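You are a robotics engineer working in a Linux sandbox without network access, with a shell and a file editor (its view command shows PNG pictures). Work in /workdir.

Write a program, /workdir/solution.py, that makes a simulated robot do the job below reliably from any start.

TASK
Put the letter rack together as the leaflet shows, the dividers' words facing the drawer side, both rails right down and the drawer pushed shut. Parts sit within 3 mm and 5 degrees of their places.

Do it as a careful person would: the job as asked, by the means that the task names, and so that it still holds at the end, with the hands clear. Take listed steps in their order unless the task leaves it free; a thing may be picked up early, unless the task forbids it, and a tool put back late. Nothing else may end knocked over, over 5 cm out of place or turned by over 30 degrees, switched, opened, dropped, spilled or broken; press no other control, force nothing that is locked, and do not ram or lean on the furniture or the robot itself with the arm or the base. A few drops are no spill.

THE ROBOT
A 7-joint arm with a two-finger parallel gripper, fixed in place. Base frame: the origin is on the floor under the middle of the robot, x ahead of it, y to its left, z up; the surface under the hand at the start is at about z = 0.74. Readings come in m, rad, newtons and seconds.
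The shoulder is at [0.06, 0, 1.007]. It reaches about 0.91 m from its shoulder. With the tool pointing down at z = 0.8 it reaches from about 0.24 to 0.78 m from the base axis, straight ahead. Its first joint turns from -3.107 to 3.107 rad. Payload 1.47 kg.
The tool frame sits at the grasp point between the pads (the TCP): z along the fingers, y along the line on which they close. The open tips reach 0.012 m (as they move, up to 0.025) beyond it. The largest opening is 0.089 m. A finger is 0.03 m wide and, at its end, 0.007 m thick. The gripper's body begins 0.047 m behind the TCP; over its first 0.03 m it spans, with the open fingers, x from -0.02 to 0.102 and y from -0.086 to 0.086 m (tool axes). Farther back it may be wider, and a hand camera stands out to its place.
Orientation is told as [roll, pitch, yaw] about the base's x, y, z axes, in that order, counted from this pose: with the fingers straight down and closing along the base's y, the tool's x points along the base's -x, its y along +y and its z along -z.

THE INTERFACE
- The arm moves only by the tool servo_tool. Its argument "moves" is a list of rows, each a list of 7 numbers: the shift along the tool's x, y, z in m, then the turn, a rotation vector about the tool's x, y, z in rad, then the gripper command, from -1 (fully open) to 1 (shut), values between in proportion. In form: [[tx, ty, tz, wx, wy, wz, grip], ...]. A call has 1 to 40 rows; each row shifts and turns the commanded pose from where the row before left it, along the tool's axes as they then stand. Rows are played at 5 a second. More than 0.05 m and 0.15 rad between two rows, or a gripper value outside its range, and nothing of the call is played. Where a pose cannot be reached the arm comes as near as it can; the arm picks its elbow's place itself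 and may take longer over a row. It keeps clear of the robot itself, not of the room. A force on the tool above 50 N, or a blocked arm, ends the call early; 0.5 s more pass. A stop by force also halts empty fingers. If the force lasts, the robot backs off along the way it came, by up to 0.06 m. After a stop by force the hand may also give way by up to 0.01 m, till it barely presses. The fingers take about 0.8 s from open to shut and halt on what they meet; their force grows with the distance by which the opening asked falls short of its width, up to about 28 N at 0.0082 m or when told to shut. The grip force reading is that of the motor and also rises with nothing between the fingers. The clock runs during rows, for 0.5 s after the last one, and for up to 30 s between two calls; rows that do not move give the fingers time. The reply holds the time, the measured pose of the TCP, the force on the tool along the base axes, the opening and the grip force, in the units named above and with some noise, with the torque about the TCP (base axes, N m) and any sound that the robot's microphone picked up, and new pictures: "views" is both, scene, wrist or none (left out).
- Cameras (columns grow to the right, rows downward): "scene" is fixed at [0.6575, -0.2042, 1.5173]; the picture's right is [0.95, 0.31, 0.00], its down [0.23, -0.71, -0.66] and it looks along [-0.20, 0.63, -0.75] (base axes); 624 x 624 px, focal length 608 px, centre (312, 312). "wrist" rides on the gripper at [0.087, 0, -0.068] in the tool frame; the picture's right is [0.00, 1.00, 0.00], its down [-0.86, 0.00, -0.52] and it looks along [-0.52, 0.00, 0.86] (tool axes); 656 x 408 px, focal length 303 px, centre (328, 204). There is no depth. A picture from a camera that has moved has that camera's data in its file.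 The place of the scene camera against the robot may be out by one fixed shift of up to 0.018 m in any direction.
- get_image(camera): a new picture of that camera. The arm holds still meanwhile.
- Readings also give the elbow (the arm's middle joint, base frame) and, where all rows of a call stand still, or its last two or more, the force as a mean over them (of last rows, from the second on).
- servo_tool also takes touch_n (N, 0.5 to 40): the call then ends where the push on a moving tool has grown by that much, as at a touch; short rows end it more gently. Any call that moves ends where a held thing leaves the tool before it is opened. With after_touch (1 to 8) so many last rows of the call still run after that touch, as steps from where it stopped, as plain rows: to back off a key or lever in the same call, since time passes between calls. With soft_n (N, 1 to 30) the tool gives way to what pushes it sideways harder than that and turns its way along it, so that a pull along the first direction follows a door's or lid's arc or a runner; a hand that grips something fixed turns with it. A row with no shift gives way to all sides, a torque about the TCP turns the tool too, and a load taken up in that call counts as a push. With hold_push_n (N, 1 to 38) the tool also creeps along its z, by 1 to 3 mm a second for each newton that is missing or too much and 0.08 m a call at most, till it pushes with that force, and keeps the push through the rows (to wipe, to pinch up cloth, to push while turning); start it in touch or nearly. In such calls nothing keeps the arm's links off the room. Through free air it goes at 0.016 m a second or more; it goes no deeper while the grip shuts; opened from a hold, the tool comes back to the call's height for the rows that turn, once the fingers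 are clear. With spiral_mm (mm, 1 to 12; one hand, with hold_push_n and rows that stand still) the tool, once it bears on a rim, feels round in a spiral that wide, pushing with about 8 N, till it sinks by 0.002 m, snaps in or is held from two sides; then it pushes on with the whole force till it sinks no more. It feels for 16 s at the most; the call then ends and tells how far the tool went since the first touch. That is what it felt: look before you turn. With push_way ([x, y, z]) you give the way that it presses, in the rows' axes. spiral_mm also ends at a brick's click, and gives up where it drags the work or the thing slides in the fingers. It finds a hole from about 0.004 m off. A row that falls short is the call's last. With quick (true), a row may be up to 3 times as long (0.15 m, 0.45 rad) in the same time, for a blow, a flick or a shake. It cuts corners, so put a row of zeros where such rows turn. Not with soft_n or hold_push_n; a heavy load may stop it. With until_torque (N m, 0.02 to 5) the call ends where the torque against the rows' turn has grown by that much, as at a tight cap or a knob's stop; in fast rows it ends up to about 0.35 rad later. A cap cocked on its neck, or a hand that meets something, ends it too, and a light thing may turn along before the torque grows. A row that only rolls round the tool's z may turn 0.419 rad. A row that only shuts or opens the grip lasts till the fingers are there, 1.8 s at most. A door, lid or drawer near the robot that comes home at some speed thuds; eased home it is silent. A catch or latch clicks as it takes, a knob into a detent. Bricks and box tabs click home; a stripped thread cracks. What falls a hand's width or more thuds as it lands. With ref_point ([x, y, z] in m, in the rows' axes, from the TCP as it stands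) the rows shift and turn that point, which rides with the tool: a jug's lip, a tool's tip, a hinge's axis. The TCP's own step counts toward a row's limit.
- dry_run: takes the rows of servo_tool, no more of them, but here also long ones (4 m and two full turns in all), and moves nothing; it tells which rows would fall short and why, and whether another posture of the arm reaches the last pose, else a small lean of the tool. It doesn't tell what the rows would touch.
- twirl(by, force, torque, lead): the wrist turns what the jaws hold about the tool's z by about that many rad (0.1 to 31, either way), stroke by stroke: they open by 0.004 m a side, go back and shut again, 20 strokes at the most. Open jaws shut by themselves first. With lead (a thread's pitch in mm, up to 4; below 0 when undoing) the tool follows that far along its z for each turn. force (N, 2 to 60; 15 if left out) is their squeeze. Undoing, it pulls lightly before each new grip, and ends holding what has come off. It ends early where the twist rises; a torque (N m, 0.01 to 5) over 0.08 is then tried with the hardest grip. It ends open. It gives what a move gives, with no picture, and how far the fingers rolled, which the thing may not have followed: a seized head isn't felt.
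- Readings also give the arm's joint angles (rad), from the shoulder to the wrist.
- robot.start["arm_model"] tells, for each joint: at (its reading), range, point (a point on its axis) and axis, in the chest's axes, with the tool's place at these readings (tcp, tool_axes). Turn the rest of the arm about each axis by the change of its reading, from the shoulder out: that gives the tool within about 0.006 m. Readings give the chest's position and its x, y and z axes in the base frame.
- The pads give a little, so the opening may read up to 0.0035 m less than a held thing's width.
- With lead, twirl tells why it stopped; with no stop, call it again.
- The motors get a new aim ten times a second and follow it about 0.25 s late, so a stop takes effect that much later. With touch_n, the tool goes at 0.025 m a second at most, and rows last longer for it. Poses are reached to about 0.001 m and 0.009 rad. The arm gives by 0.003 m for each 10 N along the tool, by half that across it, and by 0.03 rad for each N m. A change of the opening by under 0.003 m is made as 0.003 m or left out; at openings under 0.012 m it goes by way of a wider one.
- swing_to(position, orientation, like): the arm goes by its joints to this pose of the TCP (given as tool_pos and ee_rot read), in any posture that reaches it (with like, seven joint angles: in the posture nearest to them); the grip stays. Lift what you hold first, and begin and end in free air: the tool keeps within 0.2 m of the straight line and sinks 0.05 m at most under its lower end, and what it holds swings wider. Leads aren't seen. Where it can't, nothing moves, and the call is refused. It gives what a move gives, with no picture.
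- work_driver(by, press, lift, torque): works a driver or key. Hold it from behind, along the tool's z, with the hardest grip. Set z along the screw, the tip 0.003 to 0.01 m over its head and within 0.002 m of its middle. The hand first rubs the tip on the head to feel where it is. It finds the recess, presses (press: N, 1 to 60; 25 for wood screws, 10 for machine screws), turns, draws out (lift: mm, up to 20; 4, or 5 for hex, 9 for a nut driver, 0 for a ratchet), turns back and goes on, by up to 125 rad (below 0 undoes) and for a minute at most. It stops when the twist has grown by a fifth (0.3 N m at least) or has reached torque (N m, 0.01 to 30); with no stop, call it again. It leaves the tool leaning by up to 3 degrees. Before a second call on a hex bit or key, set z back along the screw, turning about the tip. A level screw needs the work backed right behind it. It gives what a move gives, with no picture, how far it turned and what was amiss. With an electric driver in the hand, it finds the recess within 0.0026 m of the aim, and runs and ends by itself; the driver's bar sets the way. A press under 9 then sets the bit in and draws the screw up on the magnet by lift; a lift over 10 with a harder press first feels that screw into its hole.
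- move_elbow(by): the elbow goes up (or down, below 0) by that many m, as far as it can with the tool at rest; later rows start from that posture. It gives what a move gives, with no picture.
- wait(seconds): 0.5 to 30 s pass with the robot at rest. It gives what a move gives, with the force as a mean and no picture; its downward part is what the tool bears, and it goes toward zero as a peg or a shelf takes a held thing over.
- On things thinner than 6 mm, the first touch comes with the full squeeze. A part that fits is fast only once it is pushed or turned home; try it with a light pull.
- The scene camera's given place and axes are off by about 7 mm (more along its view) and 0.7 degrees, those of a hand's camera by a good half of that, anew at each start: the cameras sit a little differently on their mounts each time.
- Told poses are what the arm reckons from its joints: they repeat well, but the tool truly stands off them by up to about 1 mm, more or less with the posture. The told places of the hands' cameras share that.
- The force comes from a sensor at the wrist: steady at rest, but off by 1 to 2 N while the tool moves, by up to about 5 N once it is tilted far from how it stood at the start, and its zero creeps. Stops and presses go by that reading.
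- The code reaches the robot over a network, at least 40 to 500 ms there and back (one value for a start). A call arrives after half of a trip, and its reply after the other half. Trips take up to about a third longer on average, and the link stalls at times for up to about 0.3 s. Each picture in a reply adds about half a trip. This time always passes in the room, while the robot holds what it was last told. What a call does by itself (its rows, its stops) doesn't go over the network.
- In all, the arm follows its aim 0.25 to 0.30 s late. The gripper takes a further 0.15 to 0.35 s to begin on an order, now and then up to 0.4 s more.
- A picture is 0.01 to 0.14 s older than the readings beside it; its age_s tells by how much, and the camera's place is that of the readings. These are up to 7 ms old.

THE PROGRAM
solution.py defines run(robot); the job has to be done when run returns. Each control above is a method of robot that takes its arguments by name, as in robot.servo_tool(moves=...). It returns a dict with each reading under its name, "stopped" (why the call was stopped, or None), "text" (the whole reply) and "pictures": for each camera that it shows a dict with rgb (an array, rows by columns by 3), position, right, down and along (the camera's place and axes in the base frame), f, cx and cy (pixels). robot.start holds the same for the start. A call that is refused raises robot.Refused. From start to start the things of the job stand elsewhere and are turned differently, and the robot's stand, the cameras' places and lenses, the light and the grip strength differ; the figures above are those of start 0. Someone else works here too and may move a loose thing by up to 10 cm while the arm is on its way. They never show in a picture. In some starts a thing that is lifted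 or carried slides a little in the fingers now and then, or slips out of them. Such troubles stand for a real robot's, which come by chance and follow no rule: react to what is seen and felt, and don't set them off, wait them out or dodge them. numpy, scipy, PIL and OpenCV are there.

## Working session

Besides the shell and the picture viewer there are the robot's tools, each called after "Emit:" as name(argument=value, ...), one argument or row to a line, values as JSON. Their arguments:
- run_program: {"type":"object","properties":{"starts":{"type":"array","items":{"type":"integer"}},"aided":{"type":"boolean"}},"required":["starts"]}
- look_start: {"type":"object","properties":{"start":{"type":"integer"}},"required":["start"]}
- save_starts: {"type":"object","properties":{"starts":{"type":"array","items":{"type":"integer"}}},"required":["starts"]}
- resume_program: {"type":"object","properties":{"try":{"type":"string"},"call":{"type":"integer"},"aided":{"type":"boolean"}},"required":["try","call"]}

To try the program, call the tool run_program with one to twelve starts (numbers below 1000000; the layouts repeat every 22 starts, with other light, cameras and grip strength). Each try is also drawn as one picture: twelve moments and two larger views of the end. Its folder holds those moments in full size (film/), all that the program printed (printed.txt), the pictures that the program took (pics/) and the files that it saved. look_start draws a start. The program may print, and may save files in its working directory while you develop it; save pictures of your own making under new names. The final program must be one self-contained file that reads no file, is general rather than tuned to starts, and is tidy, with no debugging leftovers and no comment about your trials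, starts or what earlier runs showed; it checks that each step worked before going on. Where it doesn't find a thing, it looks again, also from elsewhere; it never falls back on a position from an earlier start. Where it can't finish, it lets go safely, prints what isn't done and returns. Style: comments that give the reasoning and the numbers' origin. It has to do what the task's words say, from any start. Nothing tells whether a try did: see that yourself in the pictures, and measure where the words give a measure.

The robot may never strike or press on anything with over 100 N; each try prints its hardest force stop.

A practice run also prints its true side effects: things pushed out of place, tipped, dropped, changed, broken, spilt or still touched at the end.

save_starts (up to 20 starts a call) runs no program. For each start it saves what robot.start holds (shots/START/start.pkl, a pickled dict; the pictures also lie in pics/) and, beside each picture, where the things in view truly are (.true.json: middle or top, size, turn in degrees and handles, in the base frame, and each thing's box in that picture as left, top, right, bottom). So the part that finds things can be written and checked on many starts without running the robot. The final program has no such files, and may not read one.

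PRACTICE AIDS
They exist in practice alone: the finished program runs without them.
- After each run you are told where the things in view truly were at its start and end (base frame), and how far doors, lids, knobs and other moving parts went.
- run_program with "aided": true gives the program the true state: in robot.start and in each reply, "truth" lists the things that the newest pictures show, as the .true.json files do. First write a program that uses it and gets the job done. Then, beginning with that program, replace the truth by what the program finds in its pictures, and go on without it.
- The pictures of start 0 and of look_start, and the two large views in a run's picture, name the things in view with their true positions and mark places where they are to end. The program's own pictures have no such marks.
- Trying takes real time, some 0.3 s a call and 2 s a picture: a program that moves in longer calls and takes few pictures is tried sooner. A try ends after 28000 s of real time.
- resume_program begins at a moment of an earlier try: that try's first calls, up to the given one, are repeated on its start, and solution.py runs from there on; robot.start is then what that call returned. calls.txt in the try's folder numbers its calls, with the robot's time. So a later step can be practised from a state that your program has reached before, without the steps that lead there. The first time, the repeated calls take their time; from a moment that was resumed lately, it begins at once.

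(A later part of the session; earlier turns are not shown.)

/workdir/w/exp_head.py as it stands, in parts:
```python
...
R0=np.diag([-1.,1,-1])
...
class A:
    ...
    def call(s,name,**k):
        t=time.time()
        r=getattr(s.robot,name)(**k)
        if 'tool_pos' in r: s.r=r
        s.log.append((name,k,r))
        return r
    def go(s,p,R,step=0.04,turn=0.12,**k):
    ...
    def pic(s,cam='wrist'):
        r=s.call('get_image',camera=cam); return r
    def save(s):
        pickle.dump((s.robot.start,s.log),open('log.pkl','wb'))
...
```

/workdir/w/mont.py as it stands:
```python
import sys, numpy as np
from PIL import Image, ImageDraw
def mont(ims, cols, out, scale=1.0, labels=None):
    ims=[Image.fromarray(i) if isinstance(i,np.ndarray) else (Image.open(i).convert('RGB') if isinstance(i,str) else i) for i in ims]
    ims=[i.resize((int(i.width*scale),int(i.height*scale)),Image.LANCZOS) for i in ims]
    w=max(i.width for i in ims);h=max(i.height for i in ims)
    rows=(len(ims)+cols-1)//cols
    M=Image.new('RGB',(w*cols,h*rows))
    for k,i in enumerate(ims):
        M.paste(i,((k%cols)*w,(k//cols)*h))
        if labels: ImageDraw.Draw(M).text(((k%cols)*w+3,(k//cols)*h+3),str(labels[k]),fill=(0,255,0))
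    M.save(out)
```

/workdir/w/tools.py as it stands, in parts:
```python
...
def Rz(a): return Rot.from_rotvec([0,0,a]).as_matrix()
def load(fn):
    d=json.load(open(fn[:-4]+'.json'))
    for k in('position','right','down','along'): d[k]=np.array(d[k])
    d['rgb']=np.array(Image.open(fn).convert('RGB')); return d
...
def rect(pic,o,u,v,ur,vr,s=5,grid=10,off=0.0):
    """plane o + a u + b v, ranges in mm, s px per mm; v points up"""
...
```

View /workdir/w/a.png

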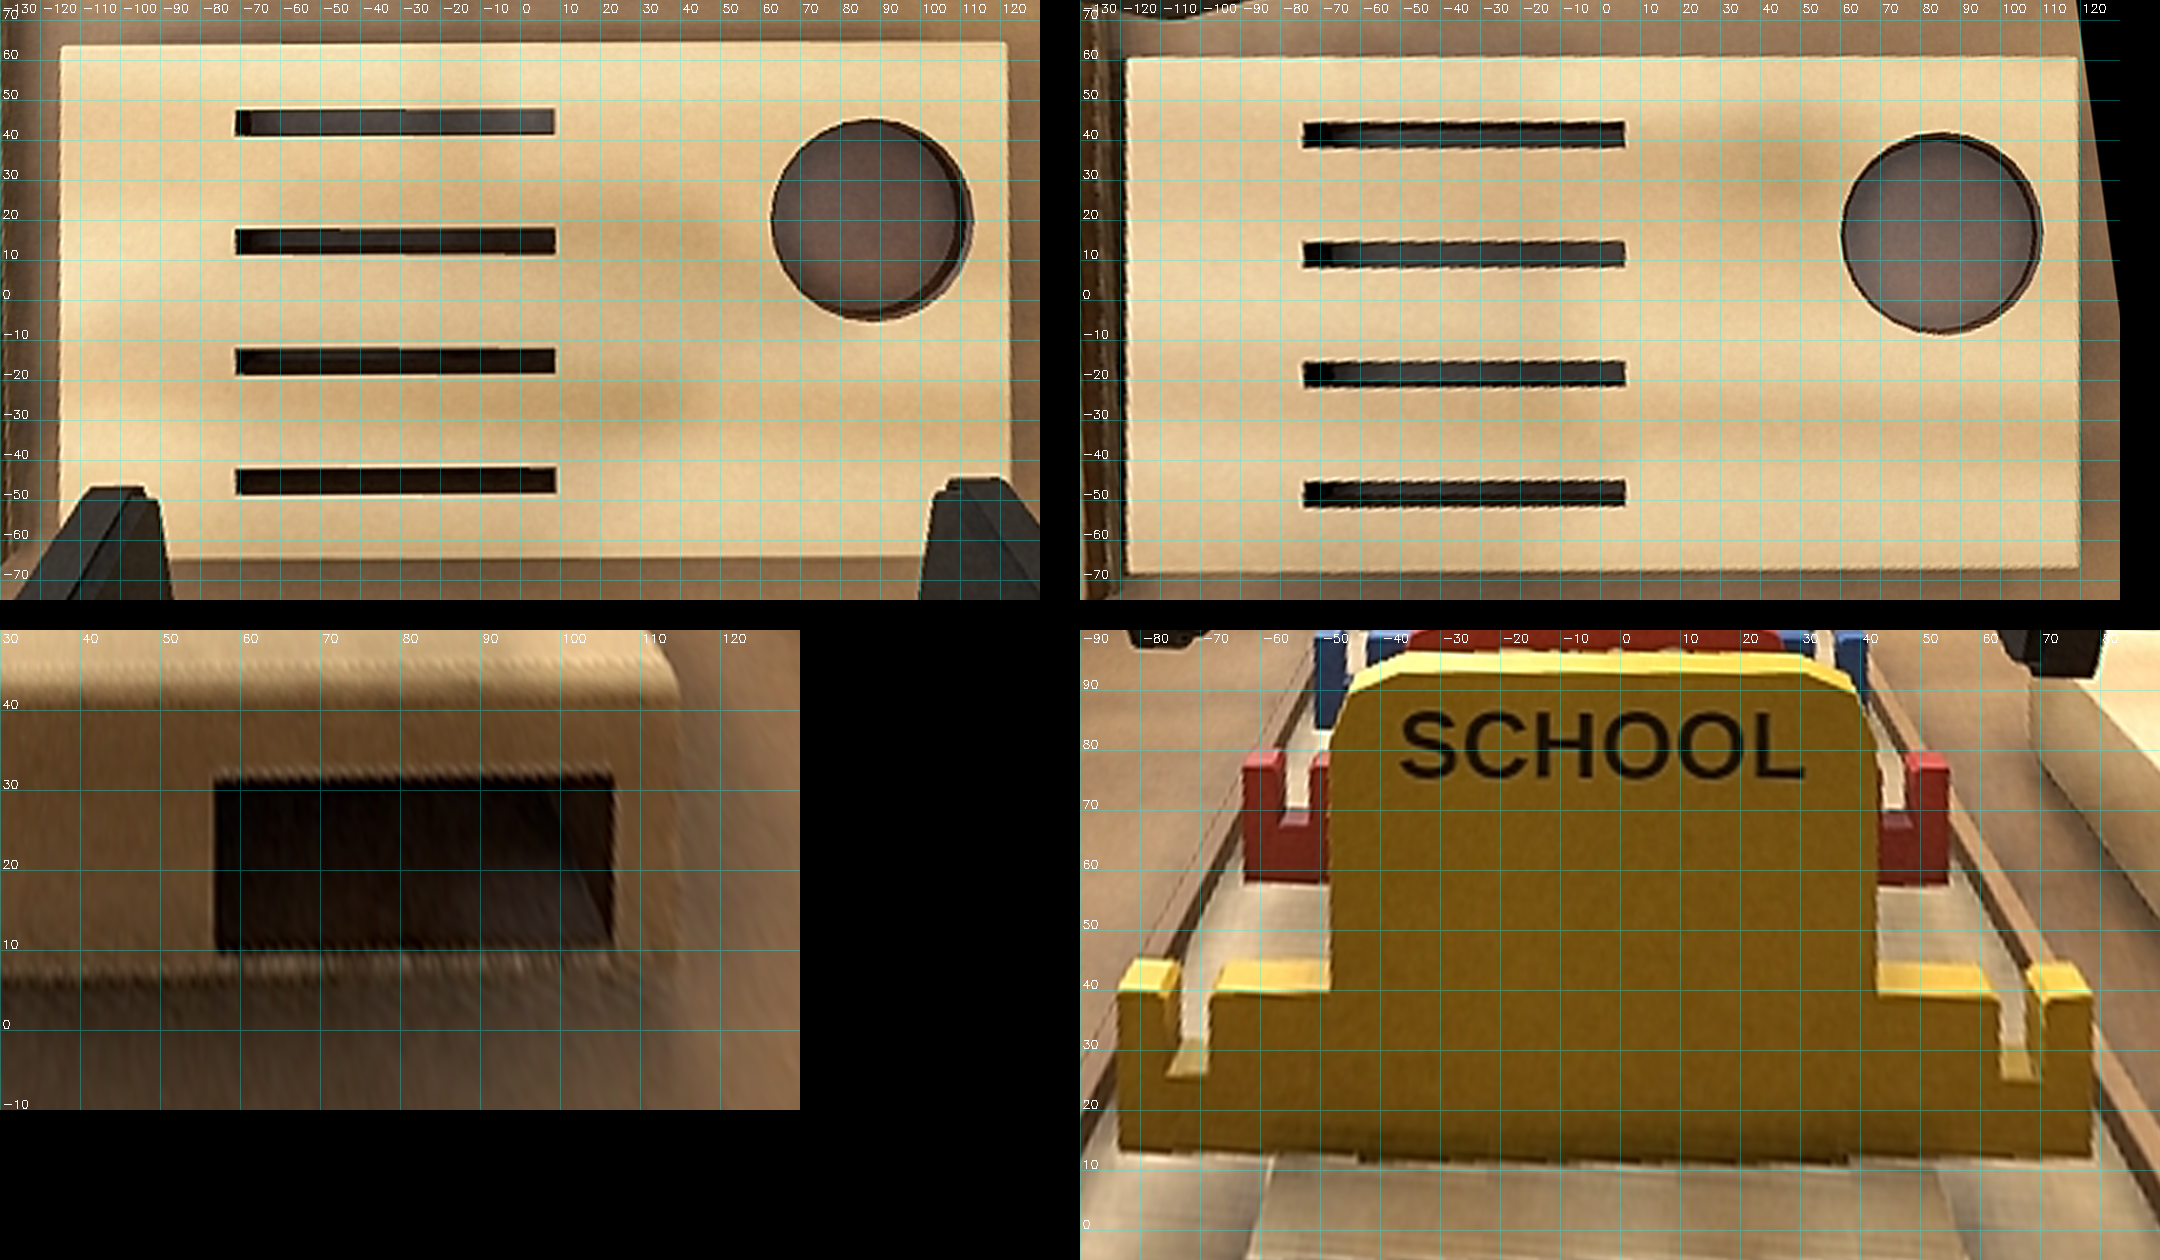

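```bash
mkdir -p /workdir/w && cd /workdir/w; cat > meas.py <<'E'
"""development: parametric edge fitting, for measuring the parts"""
from tools import *
from scipy.optimize import least_squares
from scipy.spatial import ConvexHull
def hull(pts,shrink=2e-4):
    e=np.unique(np.round(ConvexHull(np.array(pts,float)).equations,9),axis=0); return e[:,:3],-e[:,3]-shrink
def boxpts(x,y,z): return [(a,b,c) for a in x for b in y for c in z]
def blocked(P,cam,solids):
    out=np.zeros(len(P),bool); D=cam-P
    for A,b in solids:
        num=b-P@A.T; den=D@A.T
        with np.errstate(all='ignore'): t=num/den
        lo=np.where(den<0,t,0).max(1).clip(0); hi=np.where(den>0,t,1).min(1).clip(None,1)
        out|=(lo<hi)&~((den==0)&(num<0)).any(1)
    return out
def campose(pic,cal):
    R=np.column_stack([pic['right'],pic['down'],pic['along']]);u,_,v=np.linalg.svd(R);R=u@v
    return R@Rot.from_rotvec(cal[3:6]).as_matrix(), pic['position']+R@cal[:3]
def pr(pic,cal,P):
    R,c=campose(pic,cal); q=(P-c)@R
    xy=q[...,:2]/q[...,2:]
    if len(cal)>6: xy=xy*(1+cal[6]+cal[7]*(xy**2).sum(-1,keepdims=True))
    return xy*pic['f']+[pic['cx']-.5,pic['cy']-.5]
FM=np.zeros((408,656),np.uint8)
for s in(1,-1):
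    cv2.fillPoly(FM,[np.array([(328+s*(x-328),y) for x,y in[(180,253),(216,253),(232,310),(200,408),(55,408),(80,370),(115,345)]])],1)
def search(img,uv,n,w):
    s=np.arange(-w-1.5,w+1.51,.5); t=np.stack([-n[:,1],n[:,0]],1)
    prof=0
    for k in(-1,0,1):
        g=(uv[:,None]+s[None,:,None]*n[:,None]+k*t[:,None]).astype(np.float32)
        prof=prof+cv2.remap(img,g[...,0],g[...,1],cv2.INTER_CUBIC)/3
    g=np.linalg.norm(prof[:,2:]-prof[:,:-2],axis=2); s=s[1:-1]
    pk=(g[:,1:-1]>=g[:,2:])&(g[:,1:-1]>g[:,:-2])
    sc=np.where(pk,g[:,1:-1]*np.exp(-.5*(s[1:-1]/w)**2),0); i=sc.argmax(1)+1; r=np.arange(len(uv))
    a,b,c=g[r,i-1],g[r,i],g[r,i+1]
    d=s[i]+.25*(a-c)/np.minimum(a-2*b+c,-1e-6)
    return d,np.where(sc.max(1)>0,b,0)
def fit(pics,model,x0,sig,cal0,calsig,ws=(8,5,3,2,2),viewsig=(4e-4,1e-3),show=None,ming=8,step=.002):
    """model(x)->(edges (N,2,3) world, solids)"""
    names=list(x0); x=np.array([x0[k] for k in names],float); nx=len(x); nc=len(cal0)
    z=np.concatenate([x,cal0,np.zeros(6*len(pics))]); z0=z.copy()
    S=np.concatenate([[sig.get(k,sig['*']) for k in names],calsig,np.tile([viewsig[0]]*3+[viewsig[1]]*3,len(pics))])
    imgs=[cv2.GaussianBlur(p['rgb'].astype(np.float32),(0,0),.6) for p in pics]
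    def cal(z,k):
        c=z[nx:nx+nc].copy(); c[:6]+=z[nx+nc+6*k:nx+nc+6*k+6]; return c
    E,_=model(dict(zip(names,x)),True)
    L=np.linalg.norm(E[:,1]-E[:,0],axis=1); idx=[];fr=[]
    for i,l in enumerate(L):
        m=max(1,int(l/step)); idx+=[i]*m; fr+=list((np.arange(m)+1)/(m+1))
    idx=np.array(idx);fr=np.array(fr)[:,None]
    def pts(z,sol=False):
        E,so=model(dict(zip(names,z[:nx])),sol); P=E[idx,0]*(1-fr)+E[idx,1]*fr
        return (P,E[idx,1]-E[idx,0],so) if sol else P
    for w in ws:
        P,T,so=pts(z,True); obs=[]
        for k,p in enumerate(pics):
            c=cal(z,k); uv=pr(p,c,P); t=pr(p,c,P+T*1e-3)-uv; t/=np.linalg.norm(t,axis=1,keepdims=True); n=np.stack([-t[:,1],t[:,0]],1)
            H,W=p['rgb'].shape[:2]
            ok=(uv>5).all(1)&(uv<[W-6,H-6]).all(1)&~blocked(P,campose(p,c)[1],so)
            if W==656: ok&=FM[uv[:,1].astype(int).clip(0,H-1),uv[:,0].astype(int).clip(0,W-1)]==0
            j=np.flatnonzero(ok)
            if len(j)==0: obs.append((j,uv[j],n[j],np.zeros(0)));continue
            dd=uv[j][:,None]-uv[j][None]; dn=np.abs((dd*n[j][:,None]).sum(2)); dt=np.abs((dd*t[j][:,None]).sum(2))
            near=((dn<3)&(dn>.7)&(dt<3)&(idx[j][:,None]!=idx[j][None])).any(1)
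            j=j[~near]
            d,g=search(imgs[k],uv[j],n[j],w); m=g>ming; j=j[m]
            obs.append((j,uv[j]+n[j]*d[m,None],n[j],np.minimum(g[m]/25,1)))
        def res(dz):
            zz=z0+dz*S; P=pts(zz); r=[]
            for k,(j,uv,n,wt) in enumerate(obs):
                e=((pr(pics[k],cal(zz,k),P[j])-uv)*n).sum(1); sc=max(w/5,.4)
                r.append(np.sign(e)*np.sqrt(np.log1p((e/sc)**2))*wt)
            return np.concatenate(r+[dz])
        sol=least_squares(res,(z-z0)/S,diff_step=None,max_nfev=12,jac=lambda d:(lambda r0:np.stack([(res(d+1e-3*e)-r0)/1e-3 for e in np.eye(len(d))],1))(res(d))); z=z0+sol.x*S
    cov=np.linalg.inv(sol.jac.T@sol.jac); sd=np.sqrt(np.diag(cov))*S
    print(' '.join(f'{k}={v*1e3:.2f}({s*1e3:.2f})' for k,v,s in zip(names,z[:nx],sd)))
    print('cal',np.round(z[nx:nx+nc]*1e3,2),np.round(sd[nx:nx+nc]*1e3,2))
    P=pts(z); out=[]
    for k,(j,uv,n,wt) in enumerate(obs):
        e=((pr(pics[k],cal(z,k),P[j])-uv)*n).sum(1)
        print('  view',k,len(j),'med %.2f'%np.median(np.abs(e)) if len(j) else '',np.round(z[nx+nc+6*k:nx+nc+6*k+6]*1e3,2))
        if show and len(j):
            q=pr(pics[k],cal(z,k),P[j]); lo=np.maximum(q.min(0)-15,0).astype(int); hi=(q.max(0)+15).astype(int)
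            sc=int(np.clip(900//max(hi-lo),1,6))
            im=cv2.resize(pics[k]['rgb'][lo[1]:hi[1],lo[0]:hi[0]],None,fx=sc,fy=sc,interpolation=cv2.INTER_CUBIC)
            for a,b in zip(q,e): cv2.circle(im,tuple(((a-lo+.5)*sc-.5).round().astype(int)),1,(0,255,0) if abs(b)<.6 else (255,0,0),-1)
            out.append(im)
    if show: mont(out,2,show)
    return dict(zip(names,z[:nx])),z[nx:nx+nc],[cal(z,k) for k in range(len(pics))]
def place(E,solids,R,c):
    return np.array(E,float)@R.T+c,[hull(np.array(s,float)@R.T+c) for s in solids]
def loop(p): return [(p[i],p[(i+1)%len(p)]) for i in range(len(p))]
def withcal(pic,cal):
    R,c=campose(pic,cal); d=dict(pic); d.update(position=c,right=R[:,0],down=R[:,1],along=R[:,2],cx=pic['cx']-.5,cy=pic['cy']-.5); return d
E
cat > m1.py <<'E'
from meas import *
P=lambda n:load(f'../runs/004_start4/pics/{n:03d}_wrist.png')
def base(p,sol):
    h=.042;a=p['a'];b=p['b']
    E=loop([(-a,-b,h),(a,-b,h),(a,b,h),(-a,b,h)])
    for k in range(4):
        y=p['sy']+(k-1.5)*p['pitch'];w=p['sw']/2;l=p['sl']/2;x=p['sx']
        E+=loop([(x-l,y-w,h),(x+l,y-w,h),(x+l,y+w,h),(x-l,y+w,h)])
    t=np.arange(48)*np.pi/24
    E+=loop([(p['cx']+p['cr']*np.cos(u),p['cy']+p['cr']*np.sin(u),h) for u in t])
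    E+=loop([(p['d0'],-b,p['dz0']),(p['d1'],-b,p['dz0']),(p['d1'],-b,p['dz1']),(p['d0'],-b,p['dz1'])])
    return place(E,[boxpts((-a,a),(-b,b),(0,h))] if sol else [],Rz(p['yaw']),np.array([p['x'],p['y'],p['z']]))
x0=dict(x=.486,y=.375,z=.74,yaw=np.radians(-48),a=.12,b=.065,sx=-.035,sy=0,pitch=.03,sw=.0068,sl=.081,cx=.086,cy=.02,cr=.0255,d0=.06,d1=.11,dz0=.005,dz1=.03)
pics=[P(n) for n in(2,14,16,19,22,24,27,30,32,35,40)]
x,cal,cs=fit(pics,base,x0,{'*':1e-7,'x':.003,'y':.003,'yaw':.02},np.zeros(6),[.004]*3+[.007]*3,ws=(10,8,5,3))
x,cal,cs=fit(pics,base,x,{'*':.003,'yaw':.02},np.r_[cal,0,0],[.004]*3+[.007]*3+[.01,.01],ws=(5,3,2,2))
x,cal,cs=fit(pics,base,x,{'*':.003,'yaw':.02},cal[:6],[.004]*3+[.007]*3,ws=(2,2))
pickle.dump((x,cal),open('cal4.pkl','wb'))
E
time python3 m1.py | grep -v "^  view" ; python3 m1.py | tail -11
```

```text
x=485.91(0.15) y=374.57(0.16) z=740.00(0.00) yaw=-836.70(1.18) a=120.00(0.00) b=65.00(0.00) sx=-35.00(0.00) sy=-0.00(0.00) pitch=30.00(0.00) sw=6.80(0.00) sl=81.00(0.00) cx=86.00(0.00) cy=20.00(0.00) cr=25.50(0.00) d0=60.00(0.00) d1=110.00(0.00) dz0=5.00(0.00) dz1=30.00(0.00)
cal [-3.36  2.11 -2.49  8.9  -0.45  2.61] [0.21 0.17 0.13 0.49 0.66 1.1 ]
x=485.80(0.16) y=374.60(0.16) z=741.72(0.58) yaw=-836.08(1.11) a=120.41(0.16) b=65.07(0.08) sx=-35.12(0.07) sy=-0.08(0.01) pitch=30.24(0.04) sw=6.52(0.01) sl=81.11(0.13) cx=85.82(0.11) cy=20.03(0.04) cr=25.68(0.04) d0=60.30(0.11) d1=112.26(0.19) dz0=6.28(0.19) dz1=29.51(0.13)
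cal [ -3.64   2.9   -1.65  10.2    0.89   1.75 -12.85  -0.55] [0.19 0.28 0.64 0.46 0.59 1.03 1.29 0.62]
x=485.71(0.16) y=374.68(0.16) z=742.38(0.58) yaw=-836.23(1.11) a=119.99(0.14) b=64.85(0.08) sx=-34.91(0.06) sy=-0.06(0.01) pitch=30.14(0.04) sw=6.50(0.01) sl=80.79(0.12) cx=85.55(0.10) cy=19.97(0.04) cr=25.57(0.04) d0=60.06(0.10) d1=111.67(0.18) dz0=6.99(0.17) dz1=29.73(0.13)
cal [-3.46  2.87 -4.5   8.37  0.1   1.84] [0.19 0.28 0.61 0.41 0.59 1.03]
  view 0 722 med 0.05 [ 0.19 -0.37 -0.63  0.23  0.7  -0.38]
  view 1 679 med 0.05 [-0.02 -0.37 -0.57  0.55  1.65 -0.03]
  view 2 720 med 0.10 [-0.27  0.36  0.86 -2.54 -0.54 -0.35]
  view 3 742 med 0.10 [ 0.35  0.18  0.14  1.39 -1.06  0.02]
  view 4 674 med 0.13 [-0.26 -0.23  0.05  0.4  -0.89  0.74]
  view 5 721 med 0.08 [ 0.06 -0.34  0.26 -0.66 -0.1  -0.07]
  view 6 712 med 0.11 [-0.3  -0.59 -0.32  0.46 -1.2  -0.28]
  view 7 720 med 0.09 [ 0.1  -0.17 -0.34  0.75 -1.   -0.41]
  view 8 583 med 0.09 [-0.37 -0.29 -0.2  -0.28  1.17  0.05]
  view 9 465 med 0.15 [-0.12  0.27  0.57 -0.75 -0.22  0.15]
  view 10 685 med 0.08 [-0.13 -0.06 -0.03 -0.58  0.91  0.33]
real	0m20.100s
user	0m33.892s
sys	0m0.333s
```

```bash
cd /workdir/w; cat > m2.py <<'E'
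from meas import *
P=lambda n:load(f'../runs/004_start4/pics/{n:03d}_wrist.png')
cal=np.array([ -3.64,2.9,-1.65,10.2,0.89,1.75,-12.85,0])*1e-3
def Q(n):
    d=withcal(P(n),cal); d['f']*=1+cal[6]; return d
R=Rz(np.radians(37));c=np.array([.673,.254,.746]);c2=np.array([.702,.214,.746])
a=rect(Q(46),c+R[:,1]*.003,R[:,0],[0,0,1],(-75,75),(-5,45),7)
b=rect(Q(49),c2+R[:,1]*.003,R[:,0],[0,0,1],(-75,75),(-5,45),7)
R=Rz(np.radians(-53));c=np.array([.716,.13,.746])
d=rect(Q(51),c+[0,0,.022],R[:,1],-R[:,0],(-60,60),(-35,35),8)
e=rect(Q(49),c-R[:,0]*.025,R[:,1],[0,0,1],(-60,60),(-5,45),8)
f=cv2.resize(P(51)['rgb'][80:300,220:460],None,fx=3,fy=3,interpolation=cv2.INTER_CUBIC)
g=cv2.resize(P(49)['rgb'][20:130,240:590],None,fx=3,fy=3,interpolation=cv2.INTER_CUBIC)
mont([a,b,d,e,f,g],2,'a.png')
E
python3 m2.py
```

```text
(no output)
```

View /workdir/w/a.png

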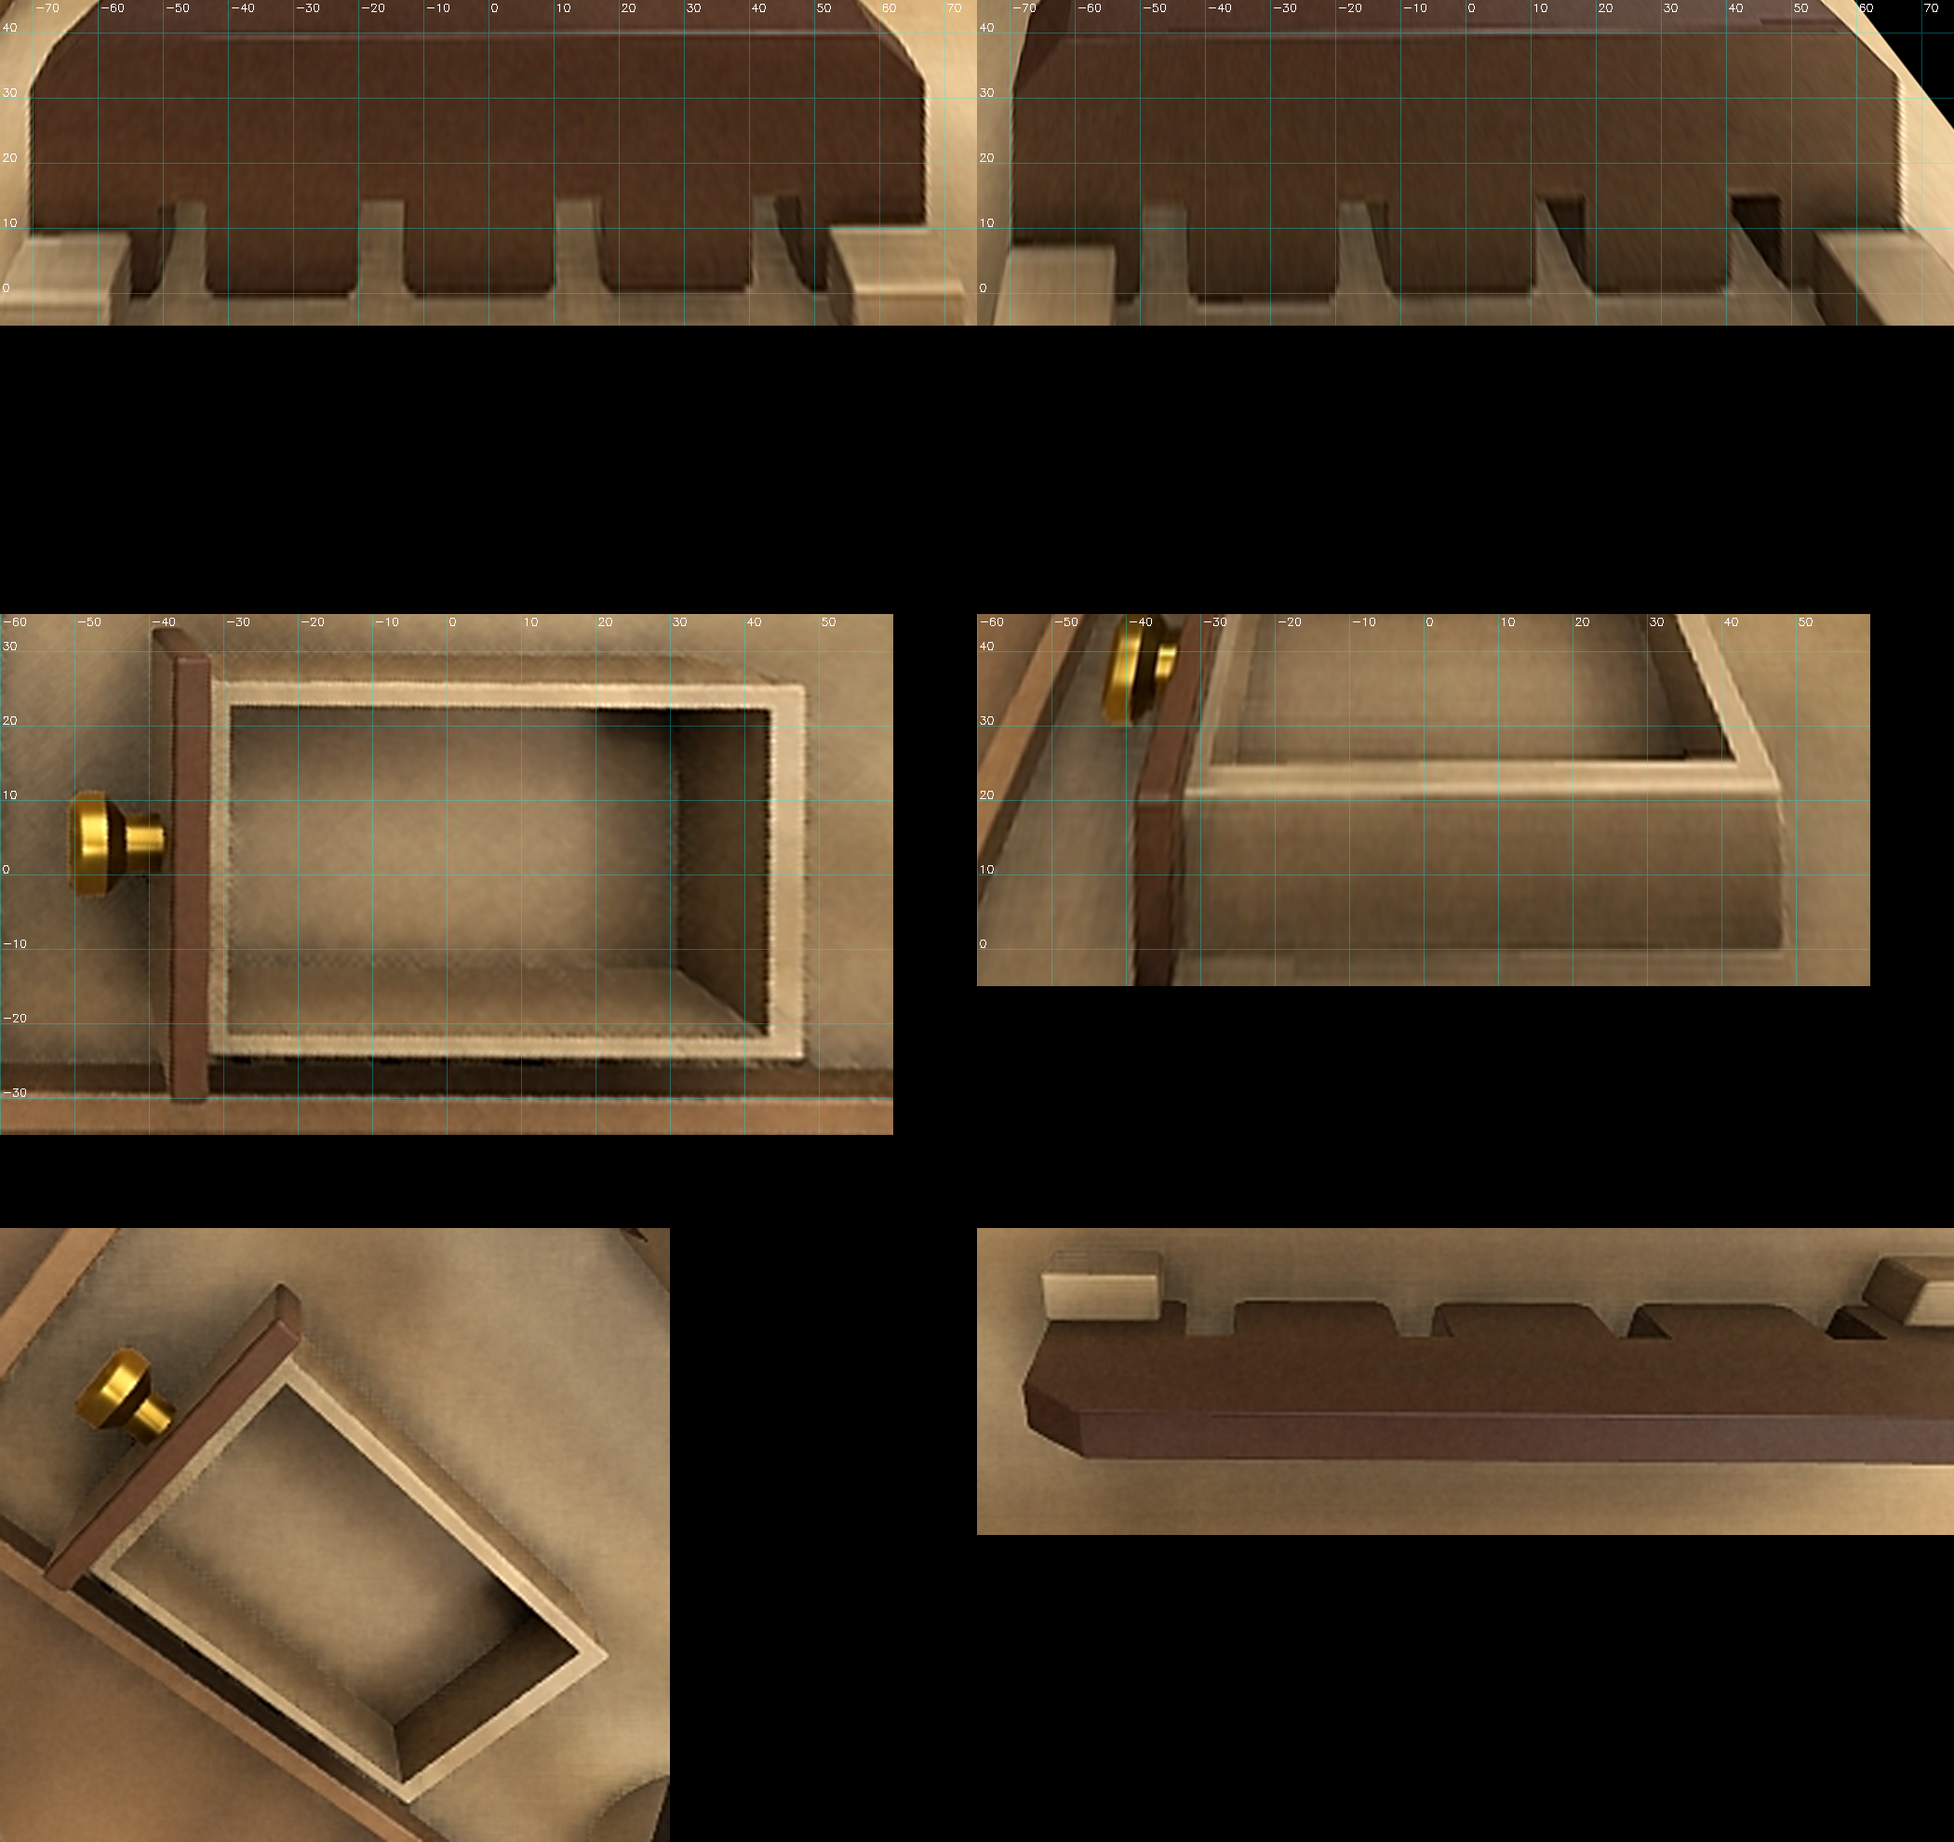

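```bash
cd /workdir/w; cat > m3.py <<'E'
from meas import *
import sys
P=lambda n:load(f'../runs/004_start4/pics/{n:03d}_wrist.png')
cal=np.array([ -3.64,2.9,-1.65,10.2,0.89,1.75,-12.85,0])*1e-3
cs=[.0003]*3+[.001]*3+[.001,1e-6]
def plate(out,t=.003):
    f=[(x,-t,z) for x,z in out]; b=[(x,t,z) for x,z in out]
    return loop(f)+loop(b)+list(zip(f,b))
def pr3(poly,t=.003): return [(x,y,z) for x,z in poly for y in(-t,t)]
def divs(p,sol):
    EE=[];SS=[]
    for nm,H in(('y',.094),('r',.074),('b',.134),('g',.114)):
        half=[(p['ear'],.012),(p['ear'],p['ez']),(p['n1'],p['ez']),(p['n1'],p['nz']),(p['n0'],p['nz']),(p['n0'],p['ez']),(p['bw'],p['ez']),(p['bw'],H-p['c1']),(p['bw']-p['c2'],H-p['c3']),(p['bw']-p['c4'],H)]
        out=half+[(-x,z) for x,z in half[::-1]]
        body=half[7:]+[(-x,z) for x,z in half[7:][::-1]]+[(-p['bw'],.012),(p['bw'],.012)]
        T=p['t']
        so=[pr3(body,T),boxpts((-p['ear'],p['ear']),(-T,T),(.012,p['nz'])),boxpts((-p['n0'],p['n0']),(-T,T),(.012,p['ez']))]+[boxpts((s*p['n1'],s*p['ear']),(-T,T),(.012,p['ez'])) for s in(1,-1)]
        R=Rz(p['yaw'+nm])@Rot.from_rotvec([p['tilt'+nm],0,0]).as_matrix()
        E,S=place(plate(out,T),so if sol else [],R,np.array([p['x'+nm],p['y'+nm],p['z']])); EE.append(E);SS+=S
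    return np.concatenate(EE),SS
if 'd' in sys.argv[1]:
  x0=dict(z=.748,t=.003,ear=.082,ez=.040,n0=.066,n1=.073,nz=.026,bw=.046,c1=.012,c2=.0035,c3=.0035,c4=.012)
  sig={'*':.002}
  for nm,c in(('y',(.27,.522)),('r',(.31,.559)),('b',(.35,.597)),('g',(.39,.635))):
    x0.update({'x'+nm:c[0],'y'+nm:c[1],'yaw'+nm:np.radians(-46),'tilt'+nm:0}); sig['yaw'+nm]=.02; sig['tilt'+nm]=.02
  fit([P(n) for n in(32,35,38,27,22,14,40)],divs,x0,sig,cal,cs,ws=(4,3,2,2),show='a.png',step=.003)
def rails(p,sol):
    EE=[];SS=[]
    for nm in 'ab':
        L=p['L'];H=p['H'];w=p['w']/2;T=p['t']
        half=[]
        for c in(.015,.045): half+=[(c-w-p['k'],0),(c-w,p['kz']),(c-w,p['d']),(c+w,p['d']),(c+w,p['kz']),(c+w+p['k'],0)]
        half+=[(L,0),(L,H-p['c']),(L-p['c2'],H)]
        out=half+[(-x,z) for x,z in half[::-1]]
        so=[pr3([(L,p['d']),(-L,p['d'])]+half[-2:]+[(-x,z) for x,z in half[-2:]],T)]+[boxpts(x,(-T,T),(0,.02)) for x in((-L,-.045-w),(-.045+w,-.015-w),(-.015+w,.015-w),(.015+w,.045-w),(.045+w,L))]
        E=plate(out,T)
        for s in(1,-1):
            for u in(1,-1):
                b=boxpts((s*p['b0'],s*p['b1']),(u*p['by0'],u*p['by1']),(0,p['bz'])); so.append(b)
                E+=loop([b[1],b[3],b[7],b[5]])
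        R=Rz(p['yaw'+nm])@Rot.from_rotvec([p['tilt'+nm],0,0]).as_matrix()
        E,S=place(E,so if sol else [],R,np.array([p['x'+nm],p['y'+nm],p['z']])); EE.append(E);SS+=S
    return np.concatenate(EE),SS
if 'r' in sys.argv[1]:
  x0=dict(z=.746,t=.003,L=.068,H=.04,w=.007,k=.0015,kz=.002,d=.014,c=.008,c2=.008,b0=.053,b1=.069,by0=.0035,by1=.0095,bz=.009,xa=.672,ya=.253,xb=.701,yb=.213,yawa=np.radians(37),yawb=np.radians(37),tilta=0,tiltb=0)
  fit([P(n) for n in(43,46,49,51,27)],rails,x0,{'*':.002,'yawa':.02,'yawb':.02,'tilta':.02,'tiltb':.02},cal,cs,ws=(5,4,3,2,2),show='b.png')
def drawer(p,sol):
    w=p['w'];y0=p['y0'];y1=p['y1'];h=p['h'];t=p['t'];f=p['f'];fw=p['fw'];fh=p['fh']
    def be(b): return loop([b[1],b[3],b[7],b[5]])+loop([b[0],b[2],b[6],b[4]])+[(b[i],b[i+1]) for i in(0,2,4,6)]
    a=boxpts((-w,w),(y0,y1),(0,h)); b=boxpts((-fw,fw),(y0-f,y0),(0,fh)); i=boxpts((-w+t,w-t),(y0+p['tf'],y1-p['tb']),(p['fl'],h))
    so=[b,boxpts((-w,-w+t),(y0,y1),(0,h)),boxpts((w,w-t),(y0,y1),(0,h)),boxpts((-w,w),(y1-p['tb'],y1),(0,h)),boxpts((-w,w),(y0,y0+p['tf']),(0,h))]
    return place(be(a)+be(b)+be(i),so if sol else [],Rz(p['yaw']),np.array([p['x'],p['y'],p['z']]))
if 'w' in sys.argv[1]:
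  x0=dict(x=.716,y=.13,z=.746,yaw=np.radians(-53),w=.025,y0=-.031,y1=.049,h=.022,t=.003,tf=.003,tb=.004,fl=.003,f=.005,fw=.029,fh=.026)
  fit([P(n) for n in(43,46,49,51,54)],drawer,x0,{'*':.002,'yaw':.02,'y1':1e-6},cal,cs,ws=(5,4,3,2,2),show='c.png')
E
python3 m3.py drw | grep -v "^  view"; python3 -c "
from mont import *
mont([Image.open('a.png').crop((0,0,1800,1000)),Image.open('c.png').crop((0,0,1800,1400))],1,'a.png',.8)"
```

```text
z=748.76(0.36) t=2.92(0.01) ear=81.95(0.07) ez=39.90(0.05) n0=66.41(0.09) n1=73.76(0.11) nz=25.69(0.16) bw=45.92(0.05) c1=11.80(0.31) c2=3.30(0.13) c3=3.68(0.16) c4=11.90(0.36) xy=269.40(0.23) yy=521.39(0.22) yawy=-812.73(0.91) tilty=-1.04(0.73) xr=309.28(0.23) yr=559.41(0.23) yawr=-812.10(0.91) tiltr=0.21(0.92) xb=349.28(0.23) yb=597.30(0.23) yawb=-811.18(0.97) tiltb=1.05(0.73) xg=389.19(0.25) yg=635.22(0.25) yawg=-812.47(1.15) tiltg=0.00(1.00)
cal [-3.57  2.51 -1.65  8.85  0.11  1.97 -8.93 -0.  ] [0.19 0.2  0.27 0.48 0.59 0.71 0.8  0.  ]
z=747.62(0.38) t=3.01(0.01) L=67.79(0.06) H=39.04(0.07) w=7.20(0.05) k=2.10(0.58) kz=1.03(0.17) d=14.40(0.08) c=7.46(0.10) c2=7.83(0.08) b0=52.29(0.08) b1=67.73(0.08) by0=3.84(0.03) by1=9.58(0.03) bz=11.21(0.08) xa=671.58(0.26) ya=253.76(0.25) xb=701.40(0.27) yb=213.49(0.26) yawa=638.34(1.10) yawb=638.89(1.06) tilta=2.65(1.37) tiltb=1.44(1.17)
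cal [-3.19  3.15 -1.6  10.04 -1.44  0.94 -8.8  -0.  ] [0.22 0.24 0.27 0.64 0.69 0.84 0.87 0.  ]
x=714.65(0.41) y=130.32(0.38) z=747.41(0.59) yaw=-931.11(1.20) w=24.99(0.08) y0=-30.83(0.24) y1=49.00(0.00) h=21.50(0.10) t=3.01(0.03) tf=2.97(0.05) tb=4.72(0.04) fl=3.69(0.10) f=5.02(0.05) fw=28.70(0.12) fh=25.37(0.15)
cal [ -3.27   3.1   -1.44  10.48   1.9    2.03 -12.06  -0.  ] [0.27 0.27 0.28 0.77 0.82 0.89 0.93 0.  ]
```

View /workdir/w/a.png

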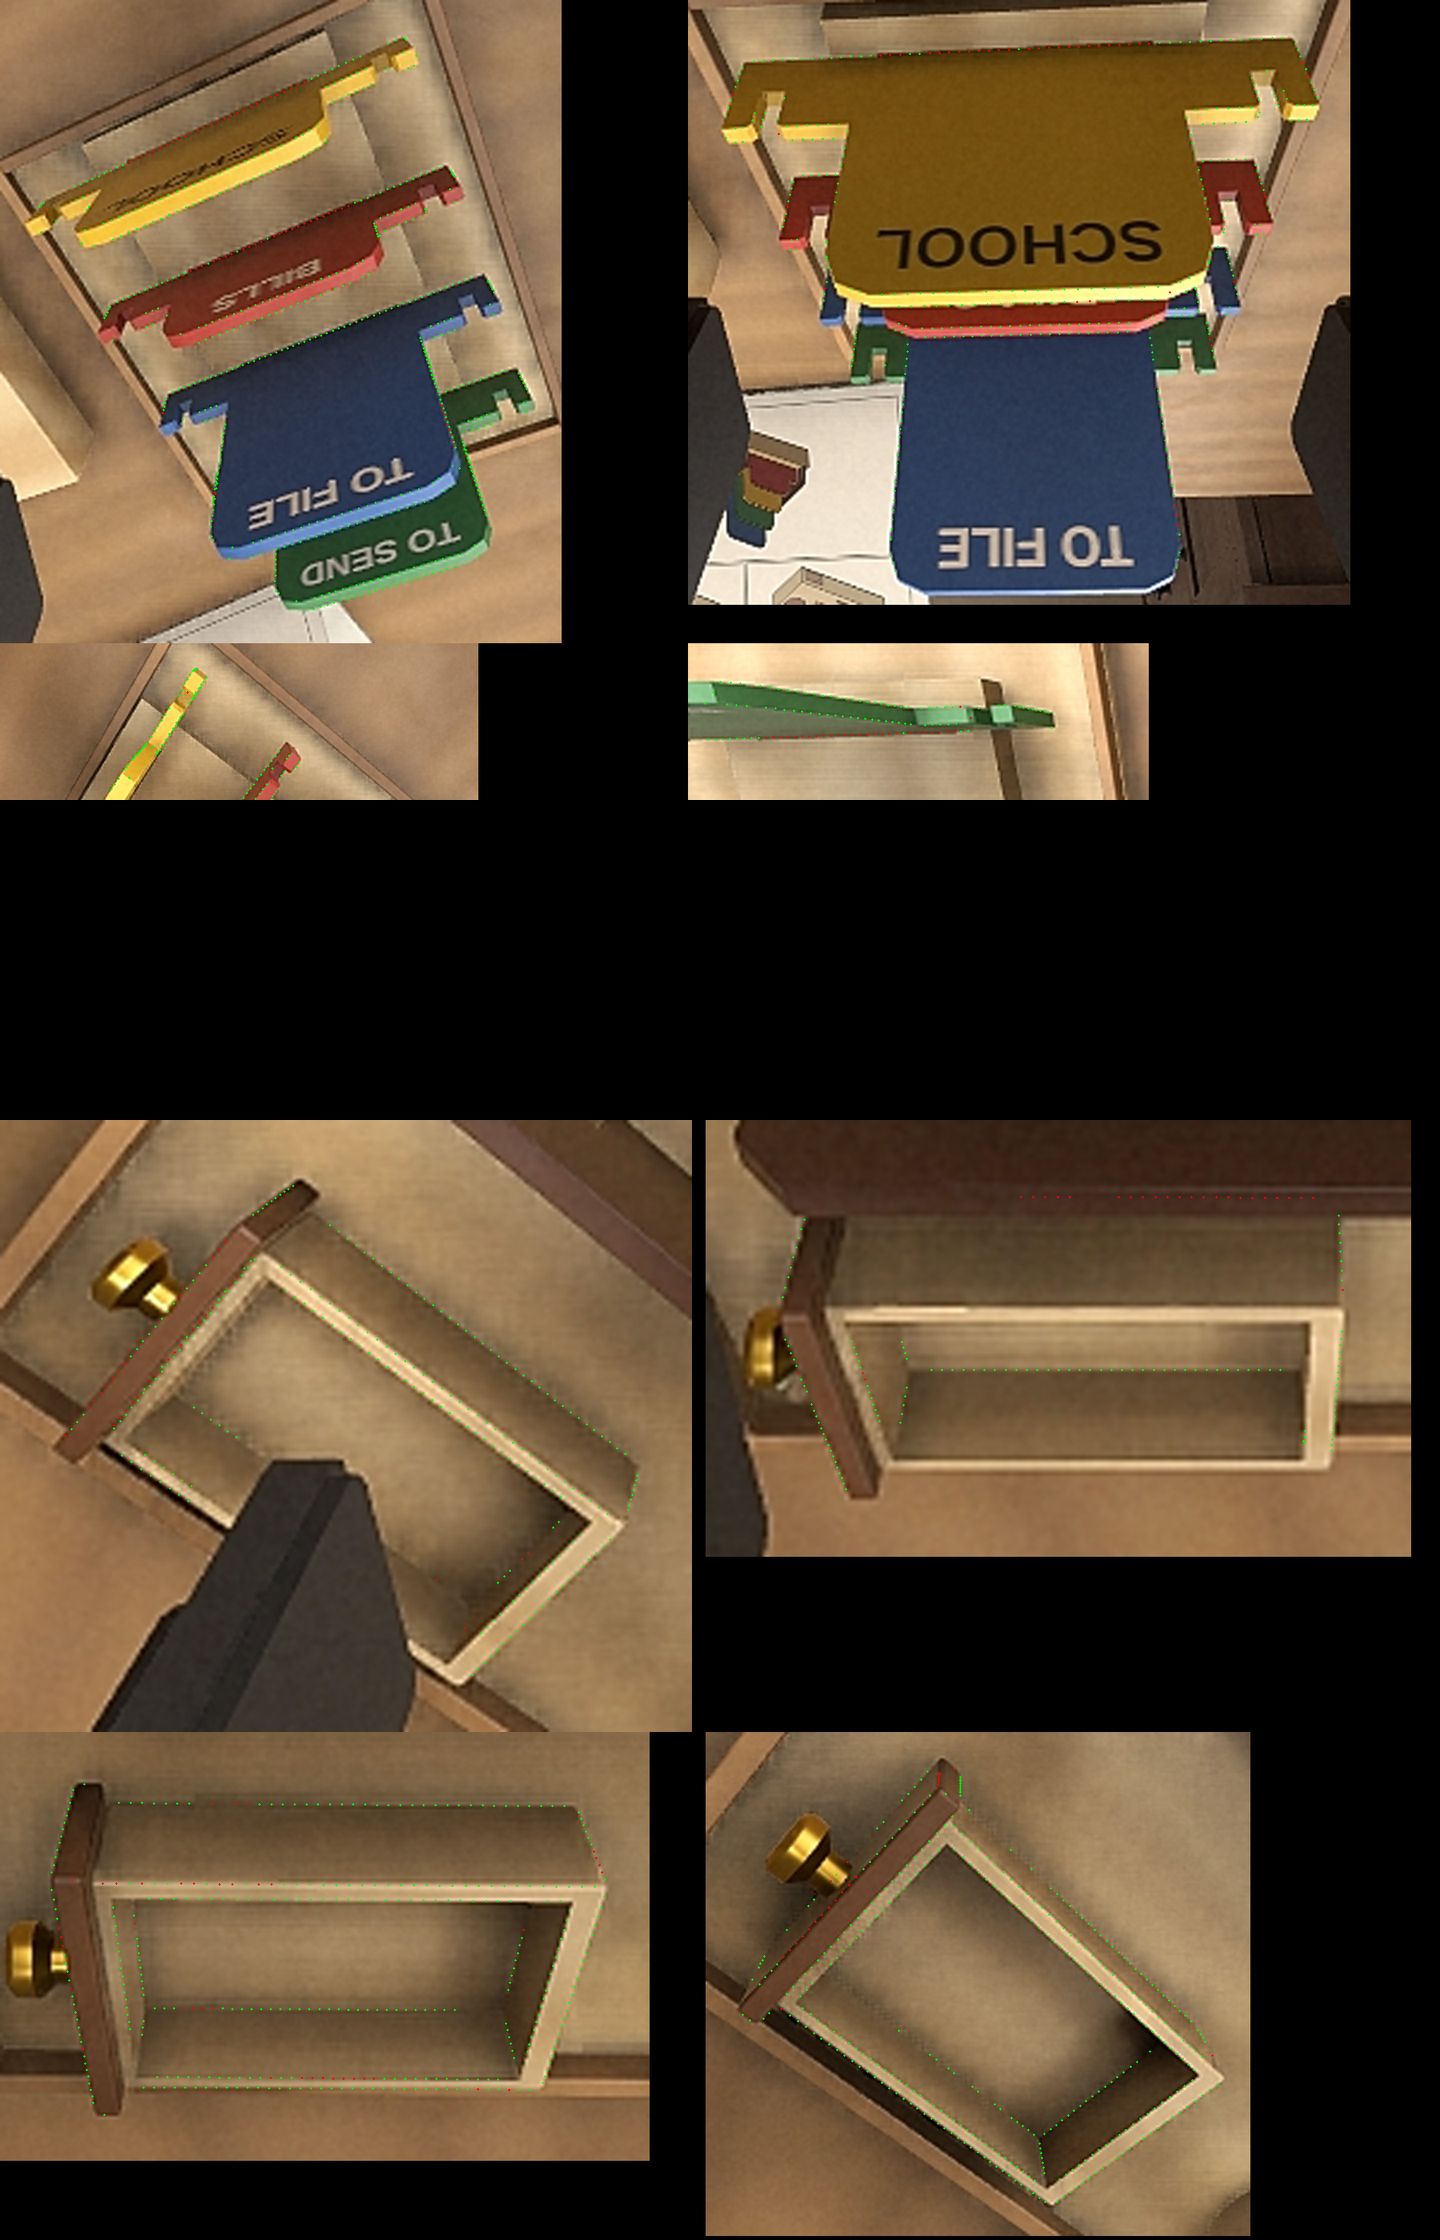

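```bash
cd /workdir
cat w/exp_head.py > solution.py; cat >> solution.py <<'E'
def run(robot):
    a=A(robot)
    d=np.radians
    sc=robot.start['pictures']['scene']
    c=sc['position']+0.50*sc['along']
    print(c)
    al=sc['along']; az=np.arctan2(al[1],al[0]); print(np.degrees(az))
    # fingers' closing line across the view
    R=Rz(az-np.pi)@R0
    a.go(c+[0,0,-.05],R)
    for g in(-1,-.5,0,.33,.6,.75,.865,1):
        a.g=g
        r=a.call('servo_tool',moves=[[0,0,0,0,0,0,g]]*3,views='both'); print(g,r['opening'],r['finger_force'],r['t'],r['tool_pos'])
    a.g=.865
    a.go(c+[0,0,-.05],Rz(az-np.pi*1.5)@R0); a.call('servo_tool',moves=[[0,0,0,0,0,0,a.g]]*2,views='both')
    a.go(c+[0,0,-.05],Rz(az-np.pi*2+.01)@R0); a.call('servo_tool',moves=[[0,0,0,0,0,0,a.g]]*2,views='both')
    # small steps
    a.go([.5,.2,.9],Rz(-1.5)@R0)
    for st in (0,0,.0002,.0002,.0002,-.0002,-.0002,.0005,-.0005,.001,-.001,0):
        r=a.call('servo_tool',moves=[[0,st,0,0,0,0,a.g]]); print(st,r['tool_pos'],r['ee_rot'],r['t'],r['wrist_force'])
    for st in (.002,.002,.002,-.002,-.002,.005,-.005,0):
        r=a.call('servo_tool',moves=[[0,0,0,0,0,st,a.g]]); print('rot',st,r['tool_pos'],r['ee_rot'],r['t'])
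    for i in range(3):
        r=a.call('wait',seconds=.5); print(r['tool_pos'],r['ee_rot'],r['t'])
    print(r['text'])
    print(a.call('dry_run',moves=[[0,.5,0,0,0,0,1]]))
    print(a.call('dry_run',moves=[[0,0,0,0,0,6,1]]))
    a.save()
E
```

```text
(no output)
```

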